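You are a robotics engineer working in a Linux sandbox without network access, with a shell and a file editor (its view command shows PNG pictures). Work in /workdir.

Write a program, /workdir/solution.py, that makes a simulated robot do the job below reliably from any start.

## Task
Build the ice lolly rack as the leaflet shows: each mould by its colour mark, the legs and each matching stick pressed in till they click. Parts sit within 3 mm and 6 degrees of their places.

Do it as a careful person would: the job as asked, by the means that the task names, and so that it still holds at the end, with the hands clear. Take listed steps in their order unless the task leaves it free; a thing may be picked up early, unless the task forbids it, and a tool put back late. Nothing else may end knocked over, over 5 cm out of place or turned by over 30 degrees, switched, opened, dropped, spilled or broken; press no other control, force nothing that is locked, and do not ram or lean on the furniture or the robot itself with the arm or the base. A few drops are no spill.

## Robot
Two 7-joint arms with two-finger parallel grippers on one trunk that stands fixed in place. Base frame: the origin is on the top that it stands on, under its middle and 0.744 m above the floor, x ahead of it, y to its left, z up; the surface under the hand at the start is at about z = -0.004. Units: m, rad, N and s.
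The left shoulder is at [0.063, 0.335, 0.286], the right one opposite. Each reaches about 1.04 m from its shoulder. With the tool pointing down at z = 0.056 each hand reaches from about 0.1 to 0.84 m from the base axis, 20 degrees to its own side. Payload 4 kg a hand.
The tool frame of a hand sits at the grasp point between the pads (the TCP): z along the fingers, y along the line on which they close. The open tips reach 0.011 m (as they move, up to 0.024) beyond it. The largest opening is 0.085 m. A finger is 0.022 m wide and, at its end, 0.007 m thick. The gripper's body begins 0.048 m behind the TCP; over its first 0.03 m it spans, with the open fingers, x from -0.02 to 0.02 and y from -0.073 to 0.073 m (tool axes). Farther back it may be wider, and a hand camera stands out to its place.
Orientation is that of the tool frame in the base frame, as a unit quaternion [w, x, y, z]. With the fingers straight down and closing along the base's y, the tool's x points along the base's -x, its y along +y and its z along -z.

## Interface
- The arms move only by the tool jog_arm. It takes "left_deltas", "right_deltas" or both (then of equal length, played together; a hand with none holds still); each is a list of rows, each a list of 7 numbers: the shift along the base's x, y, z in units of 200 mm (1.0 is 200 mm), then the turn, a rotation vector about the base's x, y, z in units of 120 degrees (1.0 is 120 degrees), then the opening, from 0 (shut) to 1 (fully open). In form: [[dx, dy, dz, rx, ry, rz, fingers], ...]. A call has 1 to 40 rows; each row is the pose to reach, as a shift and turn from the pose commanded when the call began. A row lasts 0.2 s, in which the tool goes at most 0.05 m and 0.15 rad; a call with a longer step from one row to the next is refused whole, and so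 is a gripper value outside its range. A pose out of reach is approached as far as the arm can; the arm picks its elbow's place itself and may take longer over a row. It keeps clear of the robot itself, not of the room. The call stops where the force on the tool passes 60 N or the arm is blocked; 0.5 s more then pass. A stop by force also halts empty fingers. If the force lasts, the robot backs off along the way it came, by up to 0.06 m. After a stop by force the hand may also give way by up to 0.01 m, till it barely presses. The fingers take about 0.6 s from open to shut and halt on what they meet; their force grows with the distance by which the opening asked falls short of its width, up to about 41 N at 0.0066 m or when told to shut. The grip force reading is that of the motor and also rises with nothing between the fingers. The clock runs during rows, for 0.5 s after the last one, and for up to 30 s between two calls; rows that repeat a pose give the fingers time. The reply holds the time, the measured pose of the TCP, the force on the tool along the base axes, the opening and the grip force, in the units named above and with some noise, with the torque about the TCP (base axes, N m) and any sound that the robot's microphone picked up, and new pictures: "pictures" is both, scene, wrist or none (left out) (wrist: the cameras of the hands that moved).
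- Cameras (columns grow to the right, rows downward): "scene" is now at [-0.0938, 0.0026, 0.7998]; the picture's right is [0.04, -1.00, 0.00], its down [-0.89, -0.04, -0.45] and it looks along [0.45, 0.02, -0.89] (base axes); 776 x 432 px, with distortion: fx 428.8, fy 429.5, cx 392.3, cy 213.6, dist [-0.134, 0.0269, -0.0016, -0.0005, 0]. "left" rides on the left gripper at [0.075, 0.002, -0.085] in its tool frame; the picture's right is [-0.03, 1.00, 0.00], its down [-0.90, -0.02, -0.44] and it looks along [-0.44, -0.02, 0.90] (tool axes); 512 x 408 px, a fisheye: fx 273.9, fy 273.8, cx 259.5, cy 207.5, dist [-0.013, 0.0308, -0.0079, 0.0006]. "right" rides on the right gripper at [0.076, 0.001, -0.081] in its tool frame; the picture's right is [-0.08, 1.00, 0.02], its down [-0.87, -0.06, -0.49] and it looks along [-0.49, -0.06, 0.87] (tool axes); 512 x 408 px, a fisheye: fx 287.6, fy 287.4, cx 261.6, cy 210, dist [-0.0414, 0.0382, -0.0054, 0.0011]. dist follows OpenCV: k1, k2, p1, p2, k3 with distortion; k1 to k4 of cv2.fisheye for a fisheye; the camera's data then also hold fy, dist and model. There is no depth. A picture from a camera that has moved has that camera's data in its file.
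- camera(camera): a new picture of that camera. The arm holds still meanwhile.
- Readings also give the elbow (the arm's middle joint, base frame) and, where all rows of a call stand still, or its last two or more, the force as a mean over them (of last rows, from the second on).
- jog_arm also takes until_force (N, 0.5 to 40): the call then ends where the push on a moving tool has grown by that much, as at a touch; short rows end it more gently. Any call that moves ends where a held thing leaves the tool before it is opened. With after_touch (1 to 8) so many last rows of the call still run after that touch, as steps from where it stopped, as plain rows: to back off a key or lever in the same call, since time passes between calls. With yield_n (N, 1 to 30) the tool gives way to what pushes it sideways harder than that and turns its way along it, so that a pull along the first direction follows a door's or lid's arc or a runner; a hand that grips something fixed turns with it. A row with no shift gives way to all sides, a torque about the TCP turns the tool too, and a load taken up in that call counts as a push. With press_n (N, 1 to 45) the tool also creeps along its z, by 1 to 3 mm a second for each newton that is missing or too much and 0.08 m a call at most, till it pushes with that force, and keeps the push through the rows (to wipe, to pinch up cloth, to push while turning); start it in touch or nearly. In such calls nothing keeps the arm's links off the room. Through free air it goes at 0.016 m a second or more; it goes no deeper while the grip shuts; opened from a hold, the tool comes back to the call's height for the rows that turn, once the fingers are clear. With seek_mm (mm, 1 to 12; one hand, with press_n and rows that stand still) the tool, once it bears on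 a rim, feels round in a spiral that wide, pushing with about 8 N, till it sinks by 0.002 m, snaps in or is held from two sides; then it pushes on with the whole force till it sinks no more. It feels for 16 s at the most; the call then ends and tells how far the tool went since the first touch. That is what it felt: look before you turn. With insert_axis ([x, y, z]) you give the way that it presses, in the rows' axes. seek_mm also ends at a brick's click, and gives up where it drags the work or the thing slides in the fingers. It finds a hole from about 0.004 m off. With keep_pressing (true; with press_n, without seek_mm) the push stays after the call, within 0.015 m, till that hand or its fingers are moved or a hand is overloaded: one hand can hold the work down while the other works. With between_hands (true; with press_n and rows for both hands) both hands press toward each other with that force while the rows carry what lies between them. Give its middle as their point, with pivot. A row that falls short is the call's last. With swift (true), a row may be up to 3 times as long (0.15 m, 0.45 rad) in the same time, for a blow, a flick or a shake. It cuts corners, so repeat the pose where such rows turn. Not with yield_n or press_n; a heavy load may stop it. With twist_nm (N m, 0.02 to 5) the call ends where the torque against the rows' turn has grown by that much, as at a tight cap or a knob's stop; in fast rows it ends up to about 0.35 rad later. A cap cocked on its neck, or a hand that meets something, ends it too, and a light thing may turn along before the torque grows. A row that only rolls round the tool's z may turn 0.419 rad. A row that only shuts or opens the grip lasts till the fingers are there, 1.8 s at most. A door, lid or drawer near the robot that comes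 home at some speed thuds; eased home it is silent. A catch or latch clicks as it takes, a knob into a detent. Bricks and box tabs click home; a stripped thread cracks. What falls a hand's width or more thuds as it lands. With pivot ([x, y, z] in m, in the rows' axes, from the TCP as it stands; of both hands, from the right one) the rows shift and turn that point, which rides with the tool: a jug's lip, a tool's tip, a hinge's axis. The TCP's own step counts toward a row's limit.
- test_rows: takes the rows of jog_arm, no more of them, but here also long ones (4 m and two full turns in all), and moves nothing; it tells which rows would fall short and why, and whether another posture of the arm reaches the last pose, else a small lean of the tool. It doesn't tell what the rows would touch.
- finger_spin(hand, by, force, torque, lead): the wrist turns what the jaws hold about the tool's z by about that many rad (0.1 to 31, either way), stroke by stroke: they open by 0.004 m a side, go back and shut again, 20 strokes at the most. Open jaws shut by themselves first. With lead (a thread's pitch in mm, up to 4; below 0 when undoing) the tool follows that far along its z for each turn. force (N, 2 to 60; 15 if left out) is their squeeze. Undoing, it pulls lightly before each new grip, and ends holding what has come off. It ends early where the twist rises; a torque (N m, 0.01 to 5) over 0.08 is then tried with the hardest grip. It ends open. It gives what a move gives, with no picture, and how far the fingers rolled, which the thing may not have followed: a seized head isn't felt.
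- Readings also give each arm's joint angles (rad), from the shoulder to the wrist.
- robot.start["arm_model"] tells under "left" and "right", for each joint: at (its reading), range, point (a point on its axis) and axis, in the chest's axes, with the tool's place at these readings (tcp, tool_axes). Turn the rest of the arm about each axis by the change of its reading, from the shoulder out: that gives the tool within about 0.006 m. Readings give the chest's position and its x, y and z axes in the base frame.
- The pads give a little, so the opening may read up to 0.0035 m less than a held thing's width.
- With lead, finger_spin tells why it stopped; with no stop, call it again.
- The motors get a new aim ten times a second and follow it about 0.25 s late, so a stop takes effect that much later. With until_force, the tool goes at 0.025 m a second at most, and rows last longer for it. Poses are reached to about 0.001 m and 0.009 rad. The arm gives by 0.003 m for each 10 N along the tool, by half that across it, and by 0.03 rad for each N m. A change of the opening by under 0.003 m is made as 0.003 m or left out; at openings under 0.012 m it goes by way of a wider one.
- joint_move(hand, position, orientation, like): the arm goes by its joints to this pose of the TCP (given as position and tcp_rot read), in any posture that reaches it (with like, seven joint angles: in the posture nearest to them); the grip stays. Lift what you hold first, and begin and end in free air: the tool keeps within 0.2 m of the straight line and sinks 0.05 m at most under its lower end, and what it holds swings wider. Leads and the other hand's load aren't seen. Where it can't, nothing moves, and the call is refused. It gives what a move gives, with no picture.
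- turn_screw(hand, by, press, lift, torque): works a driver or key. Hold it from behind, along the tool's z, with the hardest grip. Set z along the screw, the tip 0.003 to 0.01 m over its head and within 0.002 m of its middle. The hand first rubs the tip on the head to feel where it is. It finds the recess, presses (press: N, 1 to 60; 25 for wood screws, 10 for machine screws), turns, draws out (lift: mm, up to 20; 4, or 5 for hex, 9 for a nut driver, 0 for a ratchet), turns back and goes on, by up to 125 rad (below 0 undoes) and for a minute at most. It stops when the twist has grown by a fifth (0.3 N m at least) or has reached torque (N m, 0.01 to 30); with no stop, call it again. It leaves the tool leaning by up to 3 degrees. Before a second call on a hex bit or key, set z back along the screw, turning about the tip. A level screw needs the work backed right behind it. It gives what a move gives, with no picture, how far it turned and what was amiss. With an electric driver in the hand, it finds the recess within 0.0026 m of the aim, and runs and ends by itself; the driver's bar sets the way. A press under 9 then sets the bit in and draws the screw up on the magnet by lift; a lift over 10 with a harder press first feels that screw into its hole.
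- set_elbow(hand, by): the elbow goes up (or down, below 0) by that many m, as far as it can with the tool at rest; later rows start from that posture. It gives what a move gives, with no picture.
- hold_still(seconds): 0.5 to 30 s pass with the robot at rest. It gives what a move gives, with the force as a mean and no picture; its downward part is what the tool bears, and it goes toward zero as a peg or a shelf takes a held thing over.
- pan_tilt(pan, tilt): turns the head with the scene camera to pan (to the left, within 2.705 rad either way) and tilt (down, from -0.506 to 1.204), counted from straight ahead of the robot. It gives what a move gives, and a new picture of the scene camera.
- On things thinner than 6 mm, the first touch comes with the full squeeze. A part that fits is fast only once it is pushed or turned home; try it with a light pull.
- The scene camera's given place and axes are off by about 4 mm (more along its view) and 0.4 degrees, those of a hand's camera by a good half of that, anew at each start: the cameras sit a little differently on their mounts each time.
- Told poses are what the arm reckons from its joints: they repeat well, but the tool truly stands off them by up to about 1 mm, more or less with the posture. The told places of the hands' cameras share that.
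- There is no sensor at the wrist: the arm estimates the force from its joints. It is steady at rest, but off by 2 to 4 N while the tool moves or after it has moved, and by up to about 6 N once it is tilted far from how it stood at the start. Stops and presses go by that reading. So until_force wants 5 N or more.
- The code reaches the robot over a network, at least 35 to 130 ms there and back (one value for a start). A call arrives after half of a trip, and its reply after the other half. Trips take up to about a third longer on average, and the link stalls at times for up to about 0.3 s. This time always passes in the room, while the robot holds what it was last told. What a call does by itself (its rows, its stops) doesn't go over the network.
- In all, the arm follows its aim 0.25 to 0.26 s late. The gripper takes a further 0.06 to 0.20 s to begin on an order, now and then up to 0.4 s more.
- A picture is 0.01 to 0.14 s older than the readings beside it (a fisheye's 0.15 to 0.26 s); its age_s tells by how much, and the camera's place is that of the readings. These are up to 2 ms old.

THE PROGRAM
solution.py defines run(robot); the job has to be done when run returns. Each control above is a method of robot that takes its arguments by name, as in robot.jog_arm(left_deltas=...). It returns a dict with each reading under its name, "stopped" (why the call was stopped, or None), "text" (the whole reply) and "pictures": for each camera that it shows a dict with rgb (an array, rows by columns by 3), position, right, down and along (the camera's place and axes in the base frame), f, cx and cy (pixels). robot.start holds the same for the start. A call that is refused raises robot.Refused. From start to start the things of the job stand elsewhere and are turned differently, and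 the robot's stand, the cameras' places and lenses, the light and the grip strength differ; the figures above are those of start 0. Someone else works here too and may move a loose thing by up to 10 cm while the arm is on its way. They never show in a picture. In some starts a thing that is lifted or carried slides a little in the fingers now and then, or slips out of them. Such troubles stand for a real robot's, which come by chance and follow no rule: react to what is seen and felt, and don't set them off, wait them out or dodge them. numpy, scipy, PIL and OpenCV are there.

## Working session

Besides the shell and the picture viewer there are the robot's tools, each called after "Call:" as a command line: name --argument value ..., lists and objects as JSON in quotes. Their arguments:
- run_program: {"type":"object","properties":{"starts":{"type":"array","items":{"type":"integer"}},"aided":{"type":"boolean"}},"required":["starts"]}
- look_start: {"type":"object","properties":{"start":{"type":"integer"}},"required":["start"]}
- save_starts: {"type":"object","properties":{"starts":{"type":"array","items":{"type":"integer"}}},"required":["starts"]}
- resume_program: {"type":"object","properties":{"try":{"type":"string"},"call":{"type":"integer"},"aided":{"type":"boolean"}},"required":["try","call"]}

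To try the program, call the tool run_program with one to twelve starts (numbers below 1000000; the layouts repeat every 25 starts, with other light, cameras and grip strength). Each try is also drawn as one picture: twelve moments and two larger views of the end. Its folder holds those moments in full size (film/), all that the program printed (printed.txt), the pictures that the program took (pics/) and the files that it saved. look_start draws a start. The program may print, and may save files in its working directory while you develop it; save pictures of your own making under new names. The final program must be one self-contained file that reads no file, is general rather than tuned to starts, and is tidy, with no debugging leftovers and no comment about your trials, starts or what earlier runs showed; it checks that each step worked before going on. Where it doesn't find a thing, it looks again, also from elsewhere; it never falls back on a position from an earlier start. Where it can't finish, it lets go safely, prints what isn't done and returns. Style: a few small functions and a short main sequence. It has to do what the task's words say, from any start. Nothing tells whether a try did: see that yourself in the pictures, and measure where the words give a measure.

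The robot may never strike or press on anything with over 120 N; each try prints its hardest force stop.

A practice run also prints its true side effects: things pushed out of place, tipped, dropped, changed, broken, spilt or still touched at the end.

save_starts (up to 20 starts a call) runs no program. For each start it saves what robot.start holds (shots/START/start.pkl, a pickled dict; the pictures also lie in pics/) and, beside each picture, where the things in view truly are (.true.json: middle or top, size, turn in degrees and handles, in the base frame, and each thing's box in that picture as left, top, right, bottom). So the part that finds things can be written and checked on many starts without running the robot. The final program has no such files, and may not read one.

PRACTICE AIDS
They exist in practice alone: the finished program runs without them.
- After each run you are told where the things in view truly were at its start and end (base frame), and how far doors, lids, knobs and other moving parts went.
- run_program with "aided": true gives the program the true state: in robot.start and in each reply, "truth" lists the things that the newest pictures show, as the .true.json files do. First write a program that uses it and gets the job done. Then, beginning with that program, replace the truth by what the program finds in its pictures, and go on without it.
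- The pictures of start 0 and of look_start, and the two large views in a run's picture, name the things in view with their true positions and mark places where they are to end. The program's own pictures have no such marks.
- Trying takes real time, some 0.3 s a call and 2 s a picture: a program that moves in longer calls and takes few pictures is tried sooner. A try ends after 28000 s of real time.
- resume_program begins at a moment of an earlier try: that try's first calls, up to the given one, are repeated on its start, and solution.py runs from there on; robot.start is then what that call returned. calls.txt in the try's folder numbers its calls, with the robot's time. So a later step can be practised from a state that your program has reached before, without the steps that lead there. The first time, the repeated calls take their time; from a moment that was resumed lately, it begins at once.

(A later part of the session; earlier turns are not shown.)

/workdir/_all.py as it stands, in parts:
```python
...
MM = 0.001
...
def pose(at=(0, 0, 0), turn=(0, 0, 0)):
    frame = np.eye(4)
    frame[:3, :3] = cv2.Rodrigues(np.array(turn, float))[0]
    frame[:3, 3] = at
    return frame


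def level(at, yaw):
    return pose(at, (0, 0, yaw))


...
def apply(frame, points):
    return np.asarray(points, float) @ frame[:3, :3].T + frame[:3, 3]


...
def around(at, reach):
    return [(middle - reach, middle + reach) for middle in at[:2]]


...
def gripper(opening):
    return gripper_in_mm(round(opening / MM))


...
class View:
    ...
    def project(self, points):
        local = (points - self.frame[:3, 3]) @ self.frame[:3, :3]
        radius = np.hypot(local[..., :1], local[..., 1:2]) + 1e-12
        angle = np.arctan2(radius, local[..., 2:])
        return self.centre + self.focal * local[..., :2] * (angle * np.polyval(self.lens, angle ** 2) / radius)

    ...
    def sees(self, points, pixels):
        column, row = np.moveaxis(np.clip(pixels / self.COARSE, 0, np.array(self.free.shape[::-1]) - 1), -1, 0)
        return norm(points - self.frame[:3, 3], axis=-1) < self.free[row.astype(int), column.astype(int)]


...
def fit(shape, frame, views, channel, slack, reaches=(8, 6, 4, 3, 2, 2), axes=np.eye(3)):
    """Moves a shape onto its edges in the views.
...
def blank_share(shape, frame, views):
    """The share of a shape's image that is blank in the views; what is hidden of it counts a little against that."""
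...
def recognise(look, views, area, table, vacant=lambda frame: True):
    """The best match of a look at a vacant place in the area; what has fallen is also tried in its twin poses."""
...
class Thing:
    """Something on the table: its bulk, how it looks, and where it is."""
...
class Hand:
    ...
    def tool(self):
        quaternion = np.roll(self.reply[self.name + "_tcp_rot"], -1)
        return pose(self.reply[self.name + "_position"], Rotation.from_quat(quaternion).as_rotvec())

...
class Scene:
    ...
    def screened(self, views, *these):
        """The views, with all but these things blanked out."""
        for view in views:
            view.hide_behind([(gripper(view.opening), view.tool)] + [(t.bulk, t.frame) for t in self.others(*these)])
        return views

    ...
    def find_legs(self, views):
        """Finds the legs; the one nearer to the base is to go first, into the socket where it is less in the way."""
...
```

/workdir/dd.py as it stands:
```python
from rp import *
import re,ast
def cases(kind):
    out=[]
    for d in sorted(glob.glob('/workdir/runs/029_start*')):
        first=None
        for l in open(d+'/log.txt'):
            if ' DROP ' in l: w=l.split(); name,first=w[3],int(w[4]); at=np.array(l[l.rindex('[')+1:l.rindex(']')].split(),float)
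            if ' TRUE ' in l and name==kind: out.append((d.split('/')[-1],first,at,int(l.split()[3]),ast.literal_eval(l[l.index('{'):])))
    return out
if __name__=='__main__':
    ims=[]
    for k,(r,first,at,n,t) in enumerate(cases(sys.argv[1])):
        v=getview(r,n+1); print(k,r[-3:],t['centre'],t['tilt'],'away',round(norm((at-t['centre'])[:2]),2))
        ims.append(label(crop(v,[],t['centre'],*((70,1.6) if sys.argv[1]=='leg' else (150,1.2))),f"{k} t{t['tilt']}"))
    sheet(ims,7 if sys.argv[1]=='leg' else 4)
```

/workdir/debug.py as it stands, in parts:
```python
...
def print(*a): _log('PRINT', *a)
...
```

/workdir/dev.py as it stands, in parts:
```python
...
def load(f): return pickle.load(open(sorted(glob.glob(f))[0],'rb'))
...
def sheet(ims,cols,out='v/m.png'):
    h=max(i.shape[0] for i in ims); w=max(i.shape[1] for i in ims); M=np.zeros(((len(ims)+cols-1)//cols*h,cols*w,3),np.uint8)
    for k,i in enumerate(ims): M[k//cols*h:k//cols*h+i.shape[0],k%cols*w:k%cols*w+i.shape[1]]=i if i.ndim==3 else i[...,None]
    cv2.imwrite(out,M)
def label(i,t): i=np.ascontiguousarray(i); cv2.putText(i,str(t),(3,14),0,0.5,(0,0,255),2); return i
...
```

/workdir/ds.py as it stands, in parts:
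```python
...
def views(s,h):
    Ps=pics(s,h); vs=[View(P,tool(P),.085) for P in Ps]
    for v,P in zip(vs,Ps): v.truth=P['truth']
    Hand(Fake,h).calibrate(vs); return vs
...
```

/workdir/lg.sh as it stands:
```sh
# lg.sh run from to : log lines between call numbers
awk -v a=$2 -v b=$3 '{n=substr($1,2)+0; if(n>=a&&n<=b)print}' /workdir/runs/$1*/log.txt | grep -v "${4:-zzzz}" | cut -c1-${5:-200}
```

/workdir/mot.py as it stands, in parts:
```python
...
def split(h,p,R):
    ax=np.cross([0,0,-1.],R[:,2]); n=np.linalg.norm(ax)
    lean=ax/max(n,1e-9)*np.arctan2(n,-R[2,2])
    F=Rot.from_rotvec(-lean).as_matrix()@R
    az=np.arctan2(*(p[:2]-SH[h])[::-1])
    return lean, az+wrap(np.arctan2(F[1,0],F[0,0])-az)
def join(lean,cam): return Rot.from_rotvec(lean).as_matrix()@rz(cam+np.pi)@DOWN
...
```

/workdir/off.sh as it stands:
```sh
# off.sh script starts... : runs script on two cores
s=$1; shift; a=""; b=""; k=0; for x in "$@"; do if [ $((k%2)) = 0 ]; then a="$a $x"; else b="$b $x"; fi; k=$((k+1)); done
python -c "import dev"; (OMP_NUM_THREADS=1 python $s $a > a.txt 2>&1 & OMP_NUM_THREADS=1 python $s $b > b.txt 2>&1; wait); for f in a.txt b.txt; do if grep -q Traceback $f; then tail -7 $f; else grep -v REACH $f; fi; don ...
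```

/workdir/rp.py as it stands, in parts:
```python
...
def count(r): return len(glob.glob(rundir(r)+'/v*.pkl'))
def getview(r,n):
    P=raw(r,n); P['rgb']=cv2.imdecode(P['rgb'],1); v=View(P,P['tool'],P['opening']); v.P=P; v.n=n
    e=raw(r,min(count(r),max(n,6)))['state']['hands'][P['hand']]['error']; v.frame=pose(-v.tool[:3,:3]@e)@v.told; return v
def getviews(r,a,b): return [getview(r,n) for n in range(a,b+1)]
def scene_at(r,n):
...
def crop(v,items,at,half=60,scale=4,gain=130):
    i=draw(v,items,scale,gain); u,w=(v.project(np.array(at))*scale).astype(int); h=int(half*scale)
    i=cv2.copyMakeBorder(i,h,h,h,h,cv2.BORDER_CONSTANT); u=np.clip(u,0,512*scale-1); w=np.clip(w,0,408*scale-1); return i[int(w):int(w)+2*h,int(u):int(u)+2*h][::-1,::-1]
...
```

```bash
cd /workdir && cat > t43.py <<'E'
from rp import *
import re
def view_after(r,call):
    for l in open(f'runs/{r}/log.txt'):
        if '  view ' in l and int(l[1:].split()[0])>call: return int(l.split()[3])
def best_views(r,call,span=16,which=None,name='leg'):
    n=view_after(r,call); vs=[getview(r,k) for k in range(n,min(n+span,count(r))+1)]
    T={}
    for v in vs:
        for t in v.P['truth'] or []:
            if name in t['name']: T[tuple(np.round(t['centre'],3))]=t
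    return vs,list(T.values())
if __name__=='__main__':
  ims=[]
  for a in sys.argv[1:]:
    s,call,*w=a.split(':'); r=glob.glob(f'runs/03*_start{s}')[-1][5:]
    vs,T=best_views(r,int(call)); print(s,vs[0].n,[(t['centre'],t['tilt'],t.get('turn',t.get('yaw'))) for t in T])
    t=T[int(w[0])] if w else max(T,key=lambda t:t['tilt']+1e3*max(0,t['centre'][2]-.055)); c=np.array(t['centre'])
    ok=[v for v in vs if v.sees(c[None],v.project(c[None]))[0]]; ok.sort(key=lambda v:norm(v.frame[:3,3]-c))
    for v in ok[:2]: ims.append(label(crop(v,[],c,100,1.6),f'{s} v{v.n}'))
  sheet(ims,4)
E
python t43.py 508:178 523:104 519:180 513:204 502:104 505:106; grep -n "grasped\|covered" runs/030_start500/log.txt | head -8; grep "grasped" runs/030_start515/log.txt | head
```

```text
508 28 [([0.417, 0.27, 0.04], 90, -87.0), ([0.349, -0.021, 0.055], 0, -89.0)]
523 20 [([0.272, 0.243, 0.019], 84, 2.0), ([0.24, 0.242, 0.021], 96, -177.0)]
519 30 [([0.305, 0.504, 0.05], 0, 84.0), ([0.352, 0.253, 0.005], 89, -88.0), ([0.355, 0.261, 0.003], 90, -92.0), ([0.356, 0.259, 0.003], 90, -92.0), ([0.358, 0.258, 0.003], 90, -92.0), ([0.361, 0.256, 0.003], 91, -92.0), ([0.363, 0.254, 0.002], 91, -92.0)]
513 31 [([0.187, 0.155, 0.055], 0, 17.0), ([0.377, -0.226, 0.006], 92, 174.0)]
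502 21 [([0.297, 0.194, 0.043], 0, 91.0), ([0.36, -0.238, 0.057], 0, -88.0)]
505 21 [([0.305, 0.17, 0.05], 0, -159.0), ([0.337, -0.282, 0.058], 10, 87.0)]
79:[99 221]   grasped pink stick 0.0596 expected 0.06
99:[141 309]   grasped orange stick 0.0599 expected 0.0619
119:[185 399]   grasped leg 0.0063 expected 0.0064
156:[263 576]   grasped leg 0.0063 expected 0.0144
194:[355 780]   grasped leg 0.0818 expected 0.0816
208:[375 821]   grasped leg 0.0063 expected 0.0064
221:[396 866]   grasped plate 0.0063 expected 0.0064
259:[440 960]   grasped leg 0.0063 expected 0.0064
[101 218]   grasped pink stick 0.0524 expected 0.0529
[144 305]   grasped orange stick 0.0132 expected 0.0134
[187 392]   grasped leg 0.0055 expected 0.0057
[205 428]   grasped plate 0.0055 expected 0.0057
[239 498]   grasped leg 0.0832 expected 0.0825
[278 578]   grasped leg 0.0715 expected 0.0718
[321 665]   grasped leg 0.0055 expected 0.0057
[343 711]   grasped plate 0.0055 expected 0.0057
[397 816]   grasped leg 0.0055 expected 0.0057
[442 902]   grasped leg 0.0055 expected 0.0057
```

View /workdir/v/m.png

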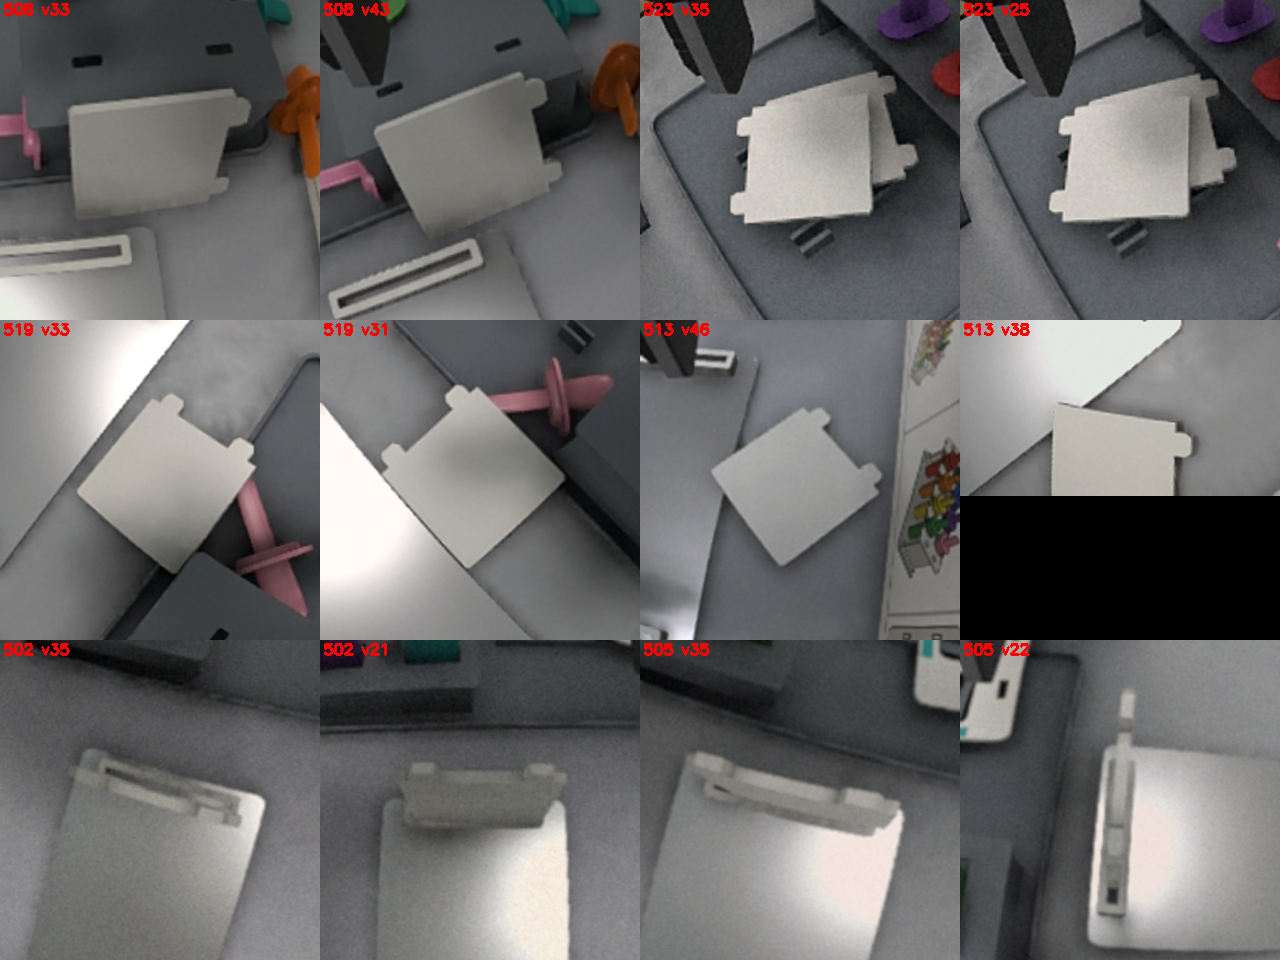

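```bash
cd /workdir
cat > t44.py <<'E'
from rp import *
import re
ims=[]
for f in sorted(glob.glob('runs/030_start*/log.txt')):
    r=f.split('/')[1]; n=None; k=0
    for l in open(f):
        if '  view ' in l: n=int(l.split()[3])
        if 'fit take_over' in l:
            k+=1
            if k>3: continue
            sc=scene_at(r,n); v=getview(r,n); p=sc.left.part; F=p.frame
            L=Thing('hand',gripper(76*sc.size*MM),frame=F@inv(sc.left.hold)); sc.things.append(L); sc.screened([v],p)
            ms=[fit(lk.shape,F,[v],lk.channel,(0.005,0.005,0.001,t,t,0.15,0),(10,8,6,4,3,2,2)) for lk,t in ((p.look,0),(p.fallen[0],0),(p.fallen[0],.05))]
            c=np.array(min([t for t in v.P['truth'] if 'leg' in t['name']],key=lambda t:-t['centre'][2])['centre'])
            print(r[-3:],n,l.split()[6],((apply(F,p.centre)-c)*1e3).round(1),[(round(m.support,2),((apply(m.frame,p.centre)-c)*1e3).round(1).tolist()) for m in ms],round(blank_share(p.bulk,F,[v]),2))
            if k==1: ims.append(label(crop(v,[(p.bulk,ms[1].frame)],apply(F,p.centre),130,1.2),f'{r[-3:]} {n}'))
sheet(ims,4)
E
python t44.py
```

```text
500 60 0.57 [-1.   1.8  1.6] [(np.float64(0.64), [0.2, 1.0, 1.6]), (np.float64(0.69), [1.6, 2.0, 1.3]), (np.float64(0.77), [1.0, 1.4, 0.7])] 0.56
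505 82 0.16 [-4.2  4.   0.6] [(np.float64(0.17), [-7.2, 8.3, 0.6]), (np.float64(0.28), [-1.8, 4.8, 0.7]), (np.float64(0.41), [-1.5, 5.9, 0.0])] 0.41
505 93 0.31 [-1.1 -1.1 -0.5] [(np.float64(0.31), [2.3, -6.3, -0.7]), (np.float64(0.65), [1.5, 0.4, -0.4]), (np.float64(0.7), [0.8, 0.2, -0.8])] 0.49
505 99 0.34 [-0.9 -0.3  1. ] [(np.float64(0.38), [-0.5, 0.0, 0.9]), (np.float64(0.65), [1.8, 1.0, 1.0]), (np.float64(0.67), [0.6, 0.3, 0.3])] 0.49
506 25 0.53 [ 0.2 -2.2  1.4] [(np.float64(0.73), [-0.5, 0.2, 1.3]), (np.float64(0.58), [0.6, 1.3, 1.0]), (np.float64(0.57), [0.1, 1.1, 1.0])] 0.15
511 25 0.59 [ 0.2 -0.5 -0.5] [(np.float64(0.76), [-0.5, 0.7, -0.6]), (np.float64(0.31), [1.5, 2.0, -0.6]), (np.float64(0.32), [0.9, 1.5, -1.0])] 0.22
511 39 0.59 [-1.1 -1.2  1.6] [(np.float64(0.71), [-0.7, 0.8, 1.5]), (np.float64(0.67), [1.4, 2.1, 1.4]), (np.float64(0.76), [0.9, 1.5, 1.0])] 0.52
513 30 0.46 [-0.1  0.2 -0.2] [(np.float64(0.43), [3.5, 2.8, -0.3]), (np.float64(0.66), [1.1, 1.2, -0.1]), (np.float64(0.69), [0.5, 1.3, -0.7])] 0.57
513 67 0.39 [-2.3  3.2  0.2] [(np.float64(0.35), [-0.8, 1.5, 0.2]), (np.float64(0.33), [-0.2, 4.8, 0.3]), (np.float64(0.39), [2.7, 5.8, 0.8])] 0.62
513 73 0.25 [-1.6  1.2  1.8] [(np.float64(0.28), [-4.1, 7.5, 1.7]), (np.float64(0.42), [3.4, 3.0, 2.1]), (np.float64(0.46), [2.8, 3.9, 2.3])] 0.6
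515 45 0.67 [-1.4  2.1  0.2] [(np.float64(0.77), [-0.6, 0.5, 0.3]), (np.float64(0.4), [1.1, 1.5, 0.3]), (np.float64(0.53), [0.7, 0.9, -0.2])] 0.06
520 48 0.49 [-2.7  3.4  1.4] [(np.float64(0.64), [-0.3, 0.0, 1.3]), (np.float64(0.24), [-3.6, 6.7, 1.1]), (np.float64(0.25), [-2.4, 6.2, 1.4])] 0.24
```

View /workdir/v/m.png

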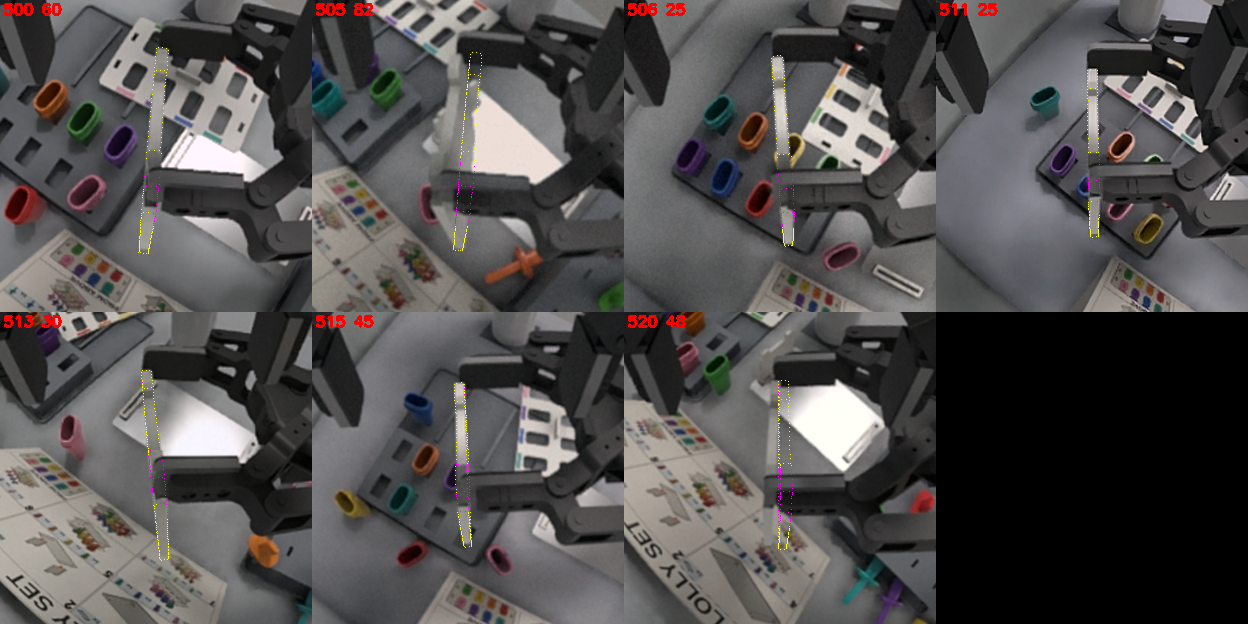

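```bash
cd /workdir && sh lg.sh 030_start502 104 180 'view|joint_move|SHORT|until|feel left' 170; sh lg.sh 030_start505 106 180 'view|joint_move|SHORT|until|feel left' 170;  sh lg.sh 030_start505 325 386 'view|joint_move|SHORT|rub' 170; cat t36.py
```

```text
[104 220] FAULT leg (362.0,-240.5,119.9 yaw 1.8 tilt 179.9) 0.0
[104 220] PRINT the leg slipped out of the fingers; trying again
[105 221] BUILD_IN leg
[105 221]   grip leg right (362.2,-240.5,119.7 yaw 1.8 tilt 179.9) w 5.6 cost 0.06 crowd 0.00 out [0. 0.] 0 seat at [  0.  -0. -27.] 0.0s
[112 233]   view 21 right (362.0,-240.6,208.2 yaw 87.6 tilt 179.7)
[117 241]   view 22 right (362.1,-240.1,208.4 yaw 2.1 tilt 179.7)
[117 241]   fit inspect leg sup 0.24 seen 76 moved [-0.4 -3.7  1.1] [-0.  0.  2.] err [ 1.8 -6.2 32.2] dyaw 1.8 truetilt 0 age 0
[122 248]   view 23 right (369.6,-300.3,208.6 yaw -83.1 tilt 180.0)
[127 257]   view 24 right (412.8,-209.1,208.5 yaw 31.4 tilt 179.9)
[132 265]   view 25 right (312.2,-206.7,208.7 yaw 146.0 tilt 179.8)
[132 265]   recognise leg  sup 0.37 seen 76 (317.6,-392.3,78.6 yaw 4.2 tilt 0.0) err [ -42.4 -154.3  -13.4] dyaw 2.2 truetilt 0 age 0 0.3s
[132 265]   recognise leg FALLEN sup 0.35 seen 182 (203.5,-417.0,15.4 yaw -113.8 tilt 90.2) err [-124.4 -193.2  -41.5] dyaw -25.8 truetilt 0 age 0 1.5s
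[132 265]   recognise leg FALLEN sup 0.46 seen 166 (432.6,-128.5,63.6 yaw -39.9 tilt 81.5) err [72.7 74.9  1.4] dyaw -41.9 truetilt 0 age 0 1.2s
[132 265]   recognise leg FALLEN sup 0.44 seen 183 (425.3,-184.2,11.3 yaw -86.2 tilt 164.3) err [ 70.9  61.4 -12. ] dyaw 1.8 truetilt 0 age 0 2.2s
[139 285]   view 26 left (280.7,86.8,208.3 yaw -136.2 tilt 179.8)
[142 292]    joint_move left [1.196, 0.403, 0.775, 1.473, -0.284, 1.381, 0.969] -> [0.668, 0.349, -0.017, 1.452, 0.01, 1.342, 0.689] [ 0.2  0.5 -0.3] None
[144 294]   view 27 left (408.4,46.5,208.4 yaw -78.8 tilt 179.7)
[148 300]   view 28 left (511.3,132.8,208.4 yaw -21.6 tilt 180.0)
[152 306]   view 29 left (494.9,266.2,208.9 yaw 35.9 tilt 179.9)
[156 312]   view 30 left (374.0,323.7,208.6 yaw 93.1 tilt 179.8)
[163 324]   view 31 right (296.0,-567.6,208.6 yaw -127.1 tilt 180.0)
[167 330]   view 32 right (429.0,-584.8,208.5 yaw -69.9 tilt 179.9)
[171 336]   view 33 right (518.2,-486.8,207.9 yaw -12.7 tilt 179.8)
[174 342]    joint_move right [-0.398, 0.318, -0.459, 1.536, 0.15, 1.318, 0.702] -> [-0.099, 0.29, -0.045, 1.538, 0.017, 1.318, 0.829] [ 0.5 -0.3 -0.2] None
[176 344]   view 34 right (480.5,-357.7,208.4 yaw 44.5 tilt 179.7)
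[180 350]   view 35 right (352.0,-319.0,208.5 yaw 102.1 tilt 179.8)
[180 350]   recognise leg  sup 0.33 seen 76 (508.3,144.4,67.3 yaw -88.8 tilt 0.0) err [211.3 -49.6 -10.7] dyaw 0.2 truetilt 0 age 0 2.4s
[180 350]   recognise leg FALLEN sup 0.33 seen 145 (255.3,-441.2,15.3 yaw -113.8 tilt 85.4) err [ -72.7 -217.3  -44.5] dyaw -25.8 truetilt 0 age 0 9.8s
[180 350]   recognise leg FALLEN sup 0.21 seen 200 (116.0,200.7,92.7 yaw 161.3 tilt 21.2) err [-168.7    4.    17.1] dyaw -19.7 truetilt 0 age 0 11.0s
[180 350]   recognise leg FALLEN sup 0.24 seen 170 (325.6,321.5,13.4 yaw 65.1 tilt 164.6) err [ 26.9 118.3   4.1] dyaw -25.9 truetilt 0 age 0 25.8s
[180 350] PRINT the leg is not to be seen; trying again
[106 219] FAULT leg (349.9,-278.0,146.5 yaw -3.2 tilt 177.8) 0.0
[106 219] PRINT the leg slipped out of the fingers; trying again
[107 220] BUILD_IN leg
[107 220]   grip leg right (357.0,-278.4,141.7 yaw -3.3 tilt 162.8) w 6.5 cost 0.07 crowd 0.01 out [0. 0.] 0 seat at [  0.  -0. -27.] 0.0s
[113 231]   view 21 right (358.3,-278.7,224.9 yaw 82.7 tilt 179.8)
[118 239]   view 22 right (358.6,-278.3,205.2 yaw -3.4 tilt 179.7)
[118 239]   fit inspect leg sup 0.14 seen 94 moved [ 2.2  3.7 -0.3] [0.  0.  0.2] err [11.3  7.8 48.1] dyaw -0.0 truetilt 10 age 0
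[123 246]   view 23 right (358.2,-338.9,205.2 yaw -89.6 tilt 179.7)
[128 255]   view 24 right (412.4,-253.4,205.4 yaw 25.0 tilt 179.7)
[133 263]   view 25 right (311.9,-239.8,225.6 yaw 139.5 tilt 179.8)
[133 263]   recognise leg  sup 0.48 seen 94 (299.1,-417.8,87.7 yaw -5.5 tilt 0.0) err [ -37.9 -135.8  -10.7] dyaw -2.5 truetilt 10 age 0 0.2s
[133 263]   recognise leg FALLEN sup 0.36 seen 196 (223.0,-364.9,10.4 yaw -179.7 tilt 91.9) err [-113.7 -123.2  -46.3] dyaw 3.3 truetilt 10 age 0 1.6s
[133 263]   recognise leg FALLEN sup 0.32 seen 193 (217.5,-385.4,98.1 yaw -0.1 tilt 11.1) err [-117.2  -96.     0.5] dyaw 2.9 truetilt 10 age 0 1.3s
[133 263]   recognise leg FALLEN sup 0.50 seen 227 (342.9,-283.3,99.0 yaw -4.1 tilt 11.4) err [-2.1 -1.2  1.5] dyaw -1.1 truetilt 10 age 0 2.3s
[140 283]   view 26 left (258.2,71.2,204.5 yaw -140.6 tilt 179.9)
[144 289]   view 27 left (382.0,21.1,204.7 yaw -83.8 tilt 179.8)
[148 296]   view 28 left (492.0,98.1,205.0 yaw -26.2 tilt 180.0)
[152 302]   view 29 left (486.8,232.1,205.3 yaw 31.2 tilt 179.7)
[156 308]   view 30 left (371.1,299.6,205.0 yaw 88.1 tilt 179.9)
[163 321]   view 31 right (273.3,-584.5,205.2 yaw -131.9 tilt 179.8)
[167 327]   view 32 right (404.2,-604.3,204.9 yaw -74.6 tilt 180.0)
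[170 332]    joint_move right [-0.545, 0.436, -0.211, 1.332, 0.094, 1.388, 0.03] -> [-0.414, 0.422, -0.003, 1.339, 0.005, 1.384, 0.103] [0.1 0.1 0.5] None
[172 334]   view 33 right (500.3,-522.0,204.7 yaw -17.0 tilt 179.8)
[176 340]   view 34 right (473.2,-390.7,204.8 yaw 39.9 tilt 179.9)
[180 346]   view 35 right (349.1,-340.9,204.9 yaw 97.3 tilt 179.8)
[180 346]   recognise leg  sup 0.28 seen 94 (537.4,159.8,87.2 yaw 87.0 tilt 0.0) err [232.4 -10.2  -3.2] dyaw -24.0 truetilt 0 age 0 2.0s
[180 346]   recognise leg FALLEN sup 0.33 seen 180 (223.3,-458.1,10.5 yaw 0.1 tilt 89.3) err [-113.8 -135.7  -47.9] dyaw 3.1 truetilt 10 age 0 10.3s
[180 346]   recognise leg FALLEN sup 0.39 seen 242 (571.4,417.8,86.4 yaw -1.0 tilt 16.2) err [261.2 257.8  -2.4] dyaw -22.0 truetilt 0 age 0 11.2s
[180 346]   recognise leg FALLEN sup 0.47 seen 224 (343.8,-282.4,98.2 yaw -3.3 tilt 9.8) err [-0.   0.1  0.4] dyaw -0.3 truetilt 10 age 0 20.1s
[180 346] PRINT the leg is not to be seen; trying again
[325 676]   view 65 right (407.0,-346.4,204.8 yaw 73.7 tilt 179.8)
[325 676]   recognise leg  sup 0.50 seen 94 (334.5,-283.4,85.0 yaw -2.4 tilt 0.0) err [ -2.5  -1.4 -13.4] dyaw 0.6 truetilt 10 age 0 1.5s
[325 676]   recognise leg FALLEN sup 0.48 seen 211 (223.1,-542.5,9.1 yaw 179.5 tilt 90.9) err [-114.3 -300.8  -48.3] dyaw 2.5 truetilt 10 age 0 7.7s
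[325 676]   recognise leg FALLEN sup 0.27 seen 195 (168.5,-422.6,29.7 yaw -31.2 tilt 114.2) err [-134.  -153.4  -11.7] dyaw -28.2 truetilt 10 age 0 7.4s
[325 676]   recognise leg FALLEN sup 0.37 seen 221 (343.6,-282.4,98.4 yaw -3.3 tilt 9.2) err [0.1 0.2 0.6] dyaw -0.3 truetilt 10 age 0 20.5s
[325 676]   grip leg right (334.5,-283.4,81.6 yaw -2.4 tilt 180.0) w 6.5 cost 0.05 crowd 0.00 out [0. 0.] 0 seat at [  0.  -0. -27.] 0.0s
[325 676]   grip leg right (334.5,-283.4,81.6 yaw -2.4 tilt 180.0) w 6.5 cost 0.05 crowd 0.00 out [0. 0.] 0 seat at [  0.  -0. -27.] 0.0s
[329 717]    right {'until_force': 8} pos [0.3344, -0.2835, 0.0993] F [0.5, -0.1, -0.2] open 0.0168 heard None None
[330 722]    right {'until_force': 6} pos [0.3345, -0.2833, 0.0814] F [2.0, 1.2, 1.0] open 0.0168 heard None None
[330 722]   feel left 0.2
[331 723]   grasped leg 0.0065 expected 0.0065
[333 727] LINE_UP right
[335 729]   view 66 right (311.3,-258.7,131.7 yaw -3.6 tilt 179.8)
[335 729]   fit line_up base sup 0.88 seen 586 moved [ 0.6 -0.1  0. ] [ 0.   0.  -0.1] 
[338 739]    right {'until_force': 6} pos [0.358, -0.2786, 0.1043] F [0.9, 0.3, 2.3] open 0.0065 heard None TOUCH
[339 740]    right {'until_force': 6} pos [0.358, -0.2786, 0.1043] F [1.1, -0.1, 1.6] open 0.0065 heard None TOUCH
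[339 740]   feel left 2.3
[340 742]    rub 2.1
[341 743]    rub 2.1
[342 744]    rub 2.2
[343 745]    rub 2.0
[344 746]    rub -0.4
[345 748]    right {'until_force': 6} pos [0.3575, -0.2849, 0.0983] F [0.6, 1.0, 0.3] open 0.0065 heard None None
[345 748]   feel left 0.2
[346 750]    right {'until_force': 12} pos [0.3477, -0.2837, 0.0939] F [2.4, 2.4, -0.8] open 0.0065 heard None None
[347 752]    right {'until_force': 12} pos [0.3545, -0.2847, 0.0943] F [1.4, 3.9, -0.9] open 0.0065 heard None None
[348 755]    right {'until_force': 12} pos [0.3426, -0.2835, 0.0883] F [3.7, 3.4, 1.0] open 0.0065 heard None None
[349 757]    right {'press_n': 18} pos [0.3411, -0.2834, 0.0809] F [-2.5, 2.7, 18.4] open 0.0065 heard None None
[350 760]    right {'press_n': 30} pos [0.3412, -0.2832, 0.0807] F [-4.8, 3.2, 31.1] open 0.0065 heard None None
[351 762]    right {'press_n': 45} pos [0.3413, -0.283, 0.0805] F [-6.3, 1.3, 43.5] open 0.0065 heard None None
[352 765]    right {'press_n': 1} pos [0.3413, -0.2835, 0.0811] F [1.6, 3.1, 1.1] open 0.0065 heard None None
[354 768] PRINT the leg did not go home; trying again
[355 769] BUILD_IN leg
[355 769]   grip leg right (344.4,-282.5,88.1 yaw -3.2 tilt 170.3) w 6.5 cost 0.22 crowd 0.00 out [0. 0.] 0 seat at [ -0.   0. -26.] 0.0s
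[359 776]   view 67 right (340.2,-282.6,204.7 yaw 82.9 tilt 180.0)
[364 784]   view 68 right (339.9,-282.2,205.0 yaw -3.2 tilt 179.8)
[364 784]   fit inspect leg sup 0.27 seen 94 moved [-0.6 -3.7 -0.1] [ 0.   0.  -5.6] err [-3.3 -3.  -8.5] dyaw -5.8 truetilt 10 age 0
[369 792]   view 69 right (334.1,-341.5,205.5 yaw -95.7 tilt 179.8)
[374 800]   view 70 right (396.7,-263.1,205.3 yaw 18.4 tilt 179.7)
[379 808]   view 71 right (299.4,-238.7,205.0 yaw 133.3 tilt 179.9)
[379 808]   recognise leg  sup 0.50 seen 94 (305.8,-419.8,84.0 yaw -5.4 tilt 0.0) err [ -37.2 -136.8  -14.4] dyaw -2.4 truetilt 10 age 0 0.3s
[379 808]   recognise leg FALLEN sup 0.36 seen 254 (225.0,-456.4,27.7 yaw 0.3 tilt 77.9) err [-118.3 -133.9  -38.8] dyaw 3.3 truetilt 10 age 0 1.5s
[379 808]   recognise leg FALLEN sup 0.41 seen 183 (416.1,-229.5,3.4 yaw -93.3 tilt 168.9) err [ 80.9  52.9 -15. ] dyaw -0.3 truetilt 10 age 0 1.3s
[379 808]   recognise leg FALLEN sup 0.65 seen 226 (350.2,-283.6,97.4 yaw -2.8 tilt 9.1) err [ 0.9 -0.7 -0.5] dyaw 0.2 truetilt 10 age 0 2.3s
[379 808]   grip leg right (349.7,-283.6,94.1 yaw -2.8 tilt 170.9) w 6.5 cost 0.07 crowd 0.02 out [0. 0.] 0 seat at [ -0.  -0. -27.] 0.0s
[379 808]   grip leg right (349.7,-283.6,94.1 yaw -2.8 tilt 170.9) w 6.5 cost 0.07 crowd 0.02 out [0. 0.] 0 seat at [ -0.  -0. -27.] 0.0s
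[384 827]    right {'until_force': 8} pos [0.3522, -0.283, 0.1123] F [0.7, 0.4, 1.6] open 0.0161 heard None None
[385 832]    right {'until_force': 6} pos [0.3497, -0.2833, 0.0941] F [2.7, 0.0, 1.6] open 0.0161 heard None None
[385 832]   feel left 0.3
[386 833]   grasped leg 0.0065 expected 0.0065
from dd import *
C=cases('leg')+[('028_start300',32,np.array([.33,-.497,0]),32,dict(centre=[.111,-.504,.064],tilt=163)),('028_start308',26,np.array([.343,.218,0]),26,dict(centre=[.33,.218,.063],tilt=12))]; mode=os.environ.get('M','true')
for k in map(int,sys.argv[1:]):
    r,first,at,n,t=C[k]; sc=scene_at(r,first); leg=([l for l in sc.legs if l.frame is None] or [[l for l in sc.legs if not l.built][0]])[-1]
    views,area={'true':(getviews(r,n,n+2),around(t['centre'],.16)),'first':(getviews(r,first,first+2),around(at,.16)),'sweep':(getviews(r,first+3,first+12),sc.beside_base(.62,.8))}[mode]
    ts=[x for v in views for x in v.P['truth'] if 'leg' in x['name']]+[t]
    out=[];ms=[]
    for look in (leg.look,*leg.fallen):
        t0=time.time(); m=recognise(look,sc.screened(views,leg),area,sc.table); dt=time.time()-t0
        c=apply(m.frame,leg.centre); tt=min(ts,key=lambda x:norm(c-x['centre'])); e=(c-tt['centre'])*1e3
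        out.append(f'{"OK " if norm(e)<4.5 else "-- "}{m.support:.2f} e{norm(e):3.0f} {dt:.0f}s'); ms.append(m)
    print(f'{k:2}',' | '.join(out),flush=True)
    pickle.dump(max(ms,key=lambda m:m.support),open(f'/tmp/m{mode}{k}.pkl','wb'))
```

```bash
cd /workdir && cat > t45.py <<'E'
# dataset of leg searches in run 030 -> legcases.pkl : (run, first view, at, true)
from dd import *
C=[]; seen=set()
for f in sorted(glob.glob('runs/030_start*/log.txt')):
    r=f.split('/')[1]; L=open(f).read().split('\n'); views=[]; k=0
    for l in L:
        if '  view ' in l: views.append(int(l.split()[3]))
        elif 'recognise leg  sup' in l and len(views)==3 and views[0]>17:
            sc=scene_at(r,views[0]); vs=getviews(r,views[0],views[2]); at=np.mean([v.tool[:3,3] for v in vs],0); views=[]
            legs=[t for t in sc.legs if t.frame is not None]; leg=min(legs,key=lambda t:norm((t.frame[:3,3]-at)[:2])); other=[t for t in legs if t is not leg]
            ts=[t for v in vs for t in v.P['truth'] if 'leg' in t['name'] and not any(norm(apply(o.frame,o.centre)-t['centre'])<.008 for o in other)]
            ts=[t for t in ts if np.abs(np.subtract(t['centre'],leg.frame[:3,3])[:2]).max()<.13]
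            t=ts[0] if ts else None; key=(r,None if t is None else tuple(np.round(t['centre'],2)))
            k+=1
            if key in seen or (k>4 and t and 80<t['tilt']<100): continue
            seen.add(key); C.append((r,vs[0].n,sc.things.index(leg),leg.frame[:3,3],t))
        elif 'recognise' in l or 'fit ' in l: views=[]
for r,first,at,n,t in cases('leg'):
    if not 80<t['tilt']<100 or t['centre'][2]>.025:
        sc=scene_at(r,first); C.append((r,n,sc.things.index([l for l in sc.legs if l.frame is None][-1]),np.array(t['centre'])+(.02,.02,0),t))
for r,n,at,t in (('028_start308',26,np.array([.343,.218,0]),dict(centre=[.33,.218,.063],tilt=12)),):
    sc=scene_at(r,n); C.append((r,n,sc.things.index([l for l in sc.legs if not l.built][0]),at,t))
pickle.dump(C,open('legcases.pkl','wb')); print(len(C),sum(c[4] is None for c in C))
E
python t45.py; cat > t46.py <<'E'
from rp import *
import _all
C=pickle.load(open('legcases.pkl','rb')); R=float(os.environ.get('R',.16))
for k in map(int,sys.argv[1:]):
    if k>=len(C): continue
    r,n,i,at,t=C[k]; sc=scene_at(r,n); leg=sc.things[i]; views=sc.screened(getviews(r,n,n+2),leg)
    ts=[x for v in views for x in v.P['truth'] if 'leg' in x['name']]+([t] if t else [dict(centre=[9,9,9])]); out=[]
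    for look in (leg.look,*leg.fallen):
        m=recognise(look,views,around(at if R>.1 or not t else t['centre'],R),sc.table)
        e=min(norm(apply(m.frame,leg.centre)-x['centre']) for x in ts)*1e3
        out.append((m.support,e))
    good=max([s for s,e in out if e<5.5],default=0); bad=max([s for s,e in out if e>=5.5],default=0)
    if (t and good<.6) or bad>.45: print(f'{k:2}',r[-3:],n,t and (t['tilt'],t['centre'][2]),' '.join(f'{s:.2f}'+('*' if e<5.5 else f'/{e:.0f}') for s,e in out),flush=True)
E
sh off.sh t46.py $(seq 0 70)
```

```text
37 5
 0 500 32 None 0.28/193 0.53/155 0.37/38 0.29/167
 4 505 23 (10, 0.058) 0.48/141 0.36/174 0.32/152 0.50*
 8 506 31 (0, 0.046) 0.74* 0.53/112 0.43/18 0.71/13
10 508 30 (90, 0.04) 0.45/36 0.74* 0.48/262 0.43/147
12 511 31 None 0.56/8 0.06/214 0.75* 0.75*
20 519 27 (88, 0.006) 0.34/190 0.85* 0.45/200 0.53/201
22 520 45 (81, 0.014) 0.29/59 0.85* 0.43/121 0.47/141
26 524 30 (0, 0.053) 0.56* 0.38/79 0.39* 0.39*
28 402 51 (101, 0.012) 0.50/199 0.76* 0.67* 0.46/113
34 412 48 (90, 0.04) 0.52/21 0.42/210 0.77* 0.77*
36 308 26 (12, 0.063) 0.41/135 0.51/80 0.74* 0.74*
 3 502 23 (0, 0.057) 0.37/161 0.35/233 0.46/104 0.44/95
 7 506 22 None 0.30/173 0.82* 0.49/135 0.42/119
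15 513 33 (92, 0.006) 0.25/365 0.88* 0.47/297 0.56/296
21 520 22 (0, 0.052) 0.28/93 0.46/148 0.48/93 0.59*
25 524 22 (0, 0.053) 0.70* 0.42/79 0.46/12 0.46/12
27 402 33 (90, 0.039) 0.50/8 0.61/150 0.61* 0.38/110
33 411 33 (0, 0.049) 0.34/151 0.40/131 0.28/134 0.53*
35 416 33 (75, 0.045) 0.42/184 0.47/183 0.71* 0.72*
```

```bash
cd /workdir && cat > t47.py <<'E'
from rp import *
import _all
C=pickle.load(open('legcases.pkl','rb'))
for k in map(int,sys.argv[1:]):
    r,n,i,at,t=C[k]; sc=scene_at(r,n); leg=sc.things[i]
    for a in (0,2):
      views=sc.screened(getviews(r,n-a,n+2),leg); out=[]
      for look in (leg.look,*leg.fallen):
        m=recognise(look,views,around(t['centre'],.04),sc.table); e=norm(apply(m.frame,leg.centre)-t['centre'])*1e3
        out.append(f'{m.support:.2f}/{e:.0f} b{blank_share(leg.bulk,m.frame,views):.2f}')
      print(k,r[-3:],a,*out,sep=' | ')
    if t['tilt']<2:
        F=level(np.array(t['centre']),np.radians(t.get('turn',t.get('yaw'))+90))@pose(-leg.centre); m=fit(leg.bulk,F,views,'shiny',(.003,.003,.003,.02,.02,.05,0)); m2=fit(leg.look.shape,F,views,'white',(.003,.003,.003,.02,.02,.05,0))
        print('   true',round(m.support,2),round(blank_share(leg.bulk,m.frame,views),2),round(m2.support,2))
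E
sh off.sh t47.py 3 4 21 33 26 25 8 27
```

```text
3 | 502 | 0 | 0.28/24 b0.66 | 0.33/36 b0.76 | 0.54/3 b0.68 | 0.53/1 b0.71
3 | 502 | 2 | 0.52/1 b0.71 | 0.37/77 b0.78 | 0.43/5 b0.69 | 0.54/1 b0.71
   true 0.55 0.71 0.53
21 | 520 | 0 | 0.61/2 b0.66 | 0.46/6 b0.62 | 0.59/2 b0.66 | 0.60/2 b0.66
21 | 520 | 2 | 0.66/2 b0.62 | 0.38/74 b0.67 | 0.63/3 b0.63 | 0.63/3 b0.63
   true 0.63 0.63 0.66
26 | 524 | 0 | 0.56/1 b0.45 | 0.40/72 b0.69 | 0.39/1 b0.44 | 0.39/0 b0.43
26 | 524 | 2 | 0.66/1 b0.45 | 0.38/74 b0.68 | 0.41/1 b0.46 | 0.41/1 b0.46
   true 0.41 0.46 0.66
8 | 506 | 0 | 0.74/1 b0.65 | 0.49/85 b0.75 | 0.72/13 b0.67 | 0.71/13 b0.67
8 | 506 | 2 | 0.71/1 b0.61 | 0.38/53 b0.76 | 0.62/1 b0.61 | 0.63/1 b0.61
   true 0.63 0.61 0.72
4 | 505 | 0 | 0.34/11 b0.72 | 0.37/13 b0.65 | 0.50/3 b0.77 | 0.50/3 b0.77
4 | 505 | 2 | 0.31/11 b0.72 | 0.42/16 b0.71 | 0.41/3 b0.70 | 0.53/0 b0.75
33 | 411 | 0 | 0.63/1 b0.71 | 0.28/17 b0.57 | 0.51/3 b0.70 | 0.53/2 b0.71
33 | 411 | 2 | 0.57/1 b0.67 | 0.52/64 b0.72 | 0.54/1 b0.67 | 0.55/1 b0.67
   true 0.54 0.67 0.58
25 | 524 | 0 | 0.69/1 b0.53 | 0.45/12 b0.53 | 0.46/12 b0.53 | 0.46/12 b0.53
25 | 524 | 2 | 0.63/1 b0.47 | 0.28/66 b0.62 | 0.44/2 b0.47 | 0.44/2 b0.47
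   true 0.44 0.47 0.63
27 | 402 | 0 | 0.50/8 b0.60 | 0.42/77 b0.76 | 0.61/1 b0.60 | 0.61/1 b0.60
27 | 402 | 2 | 0.54/8 b0.61 | 0.41/11 b0.69 | 0.62/1 b0.61 | 0.62/1 b0.61
```

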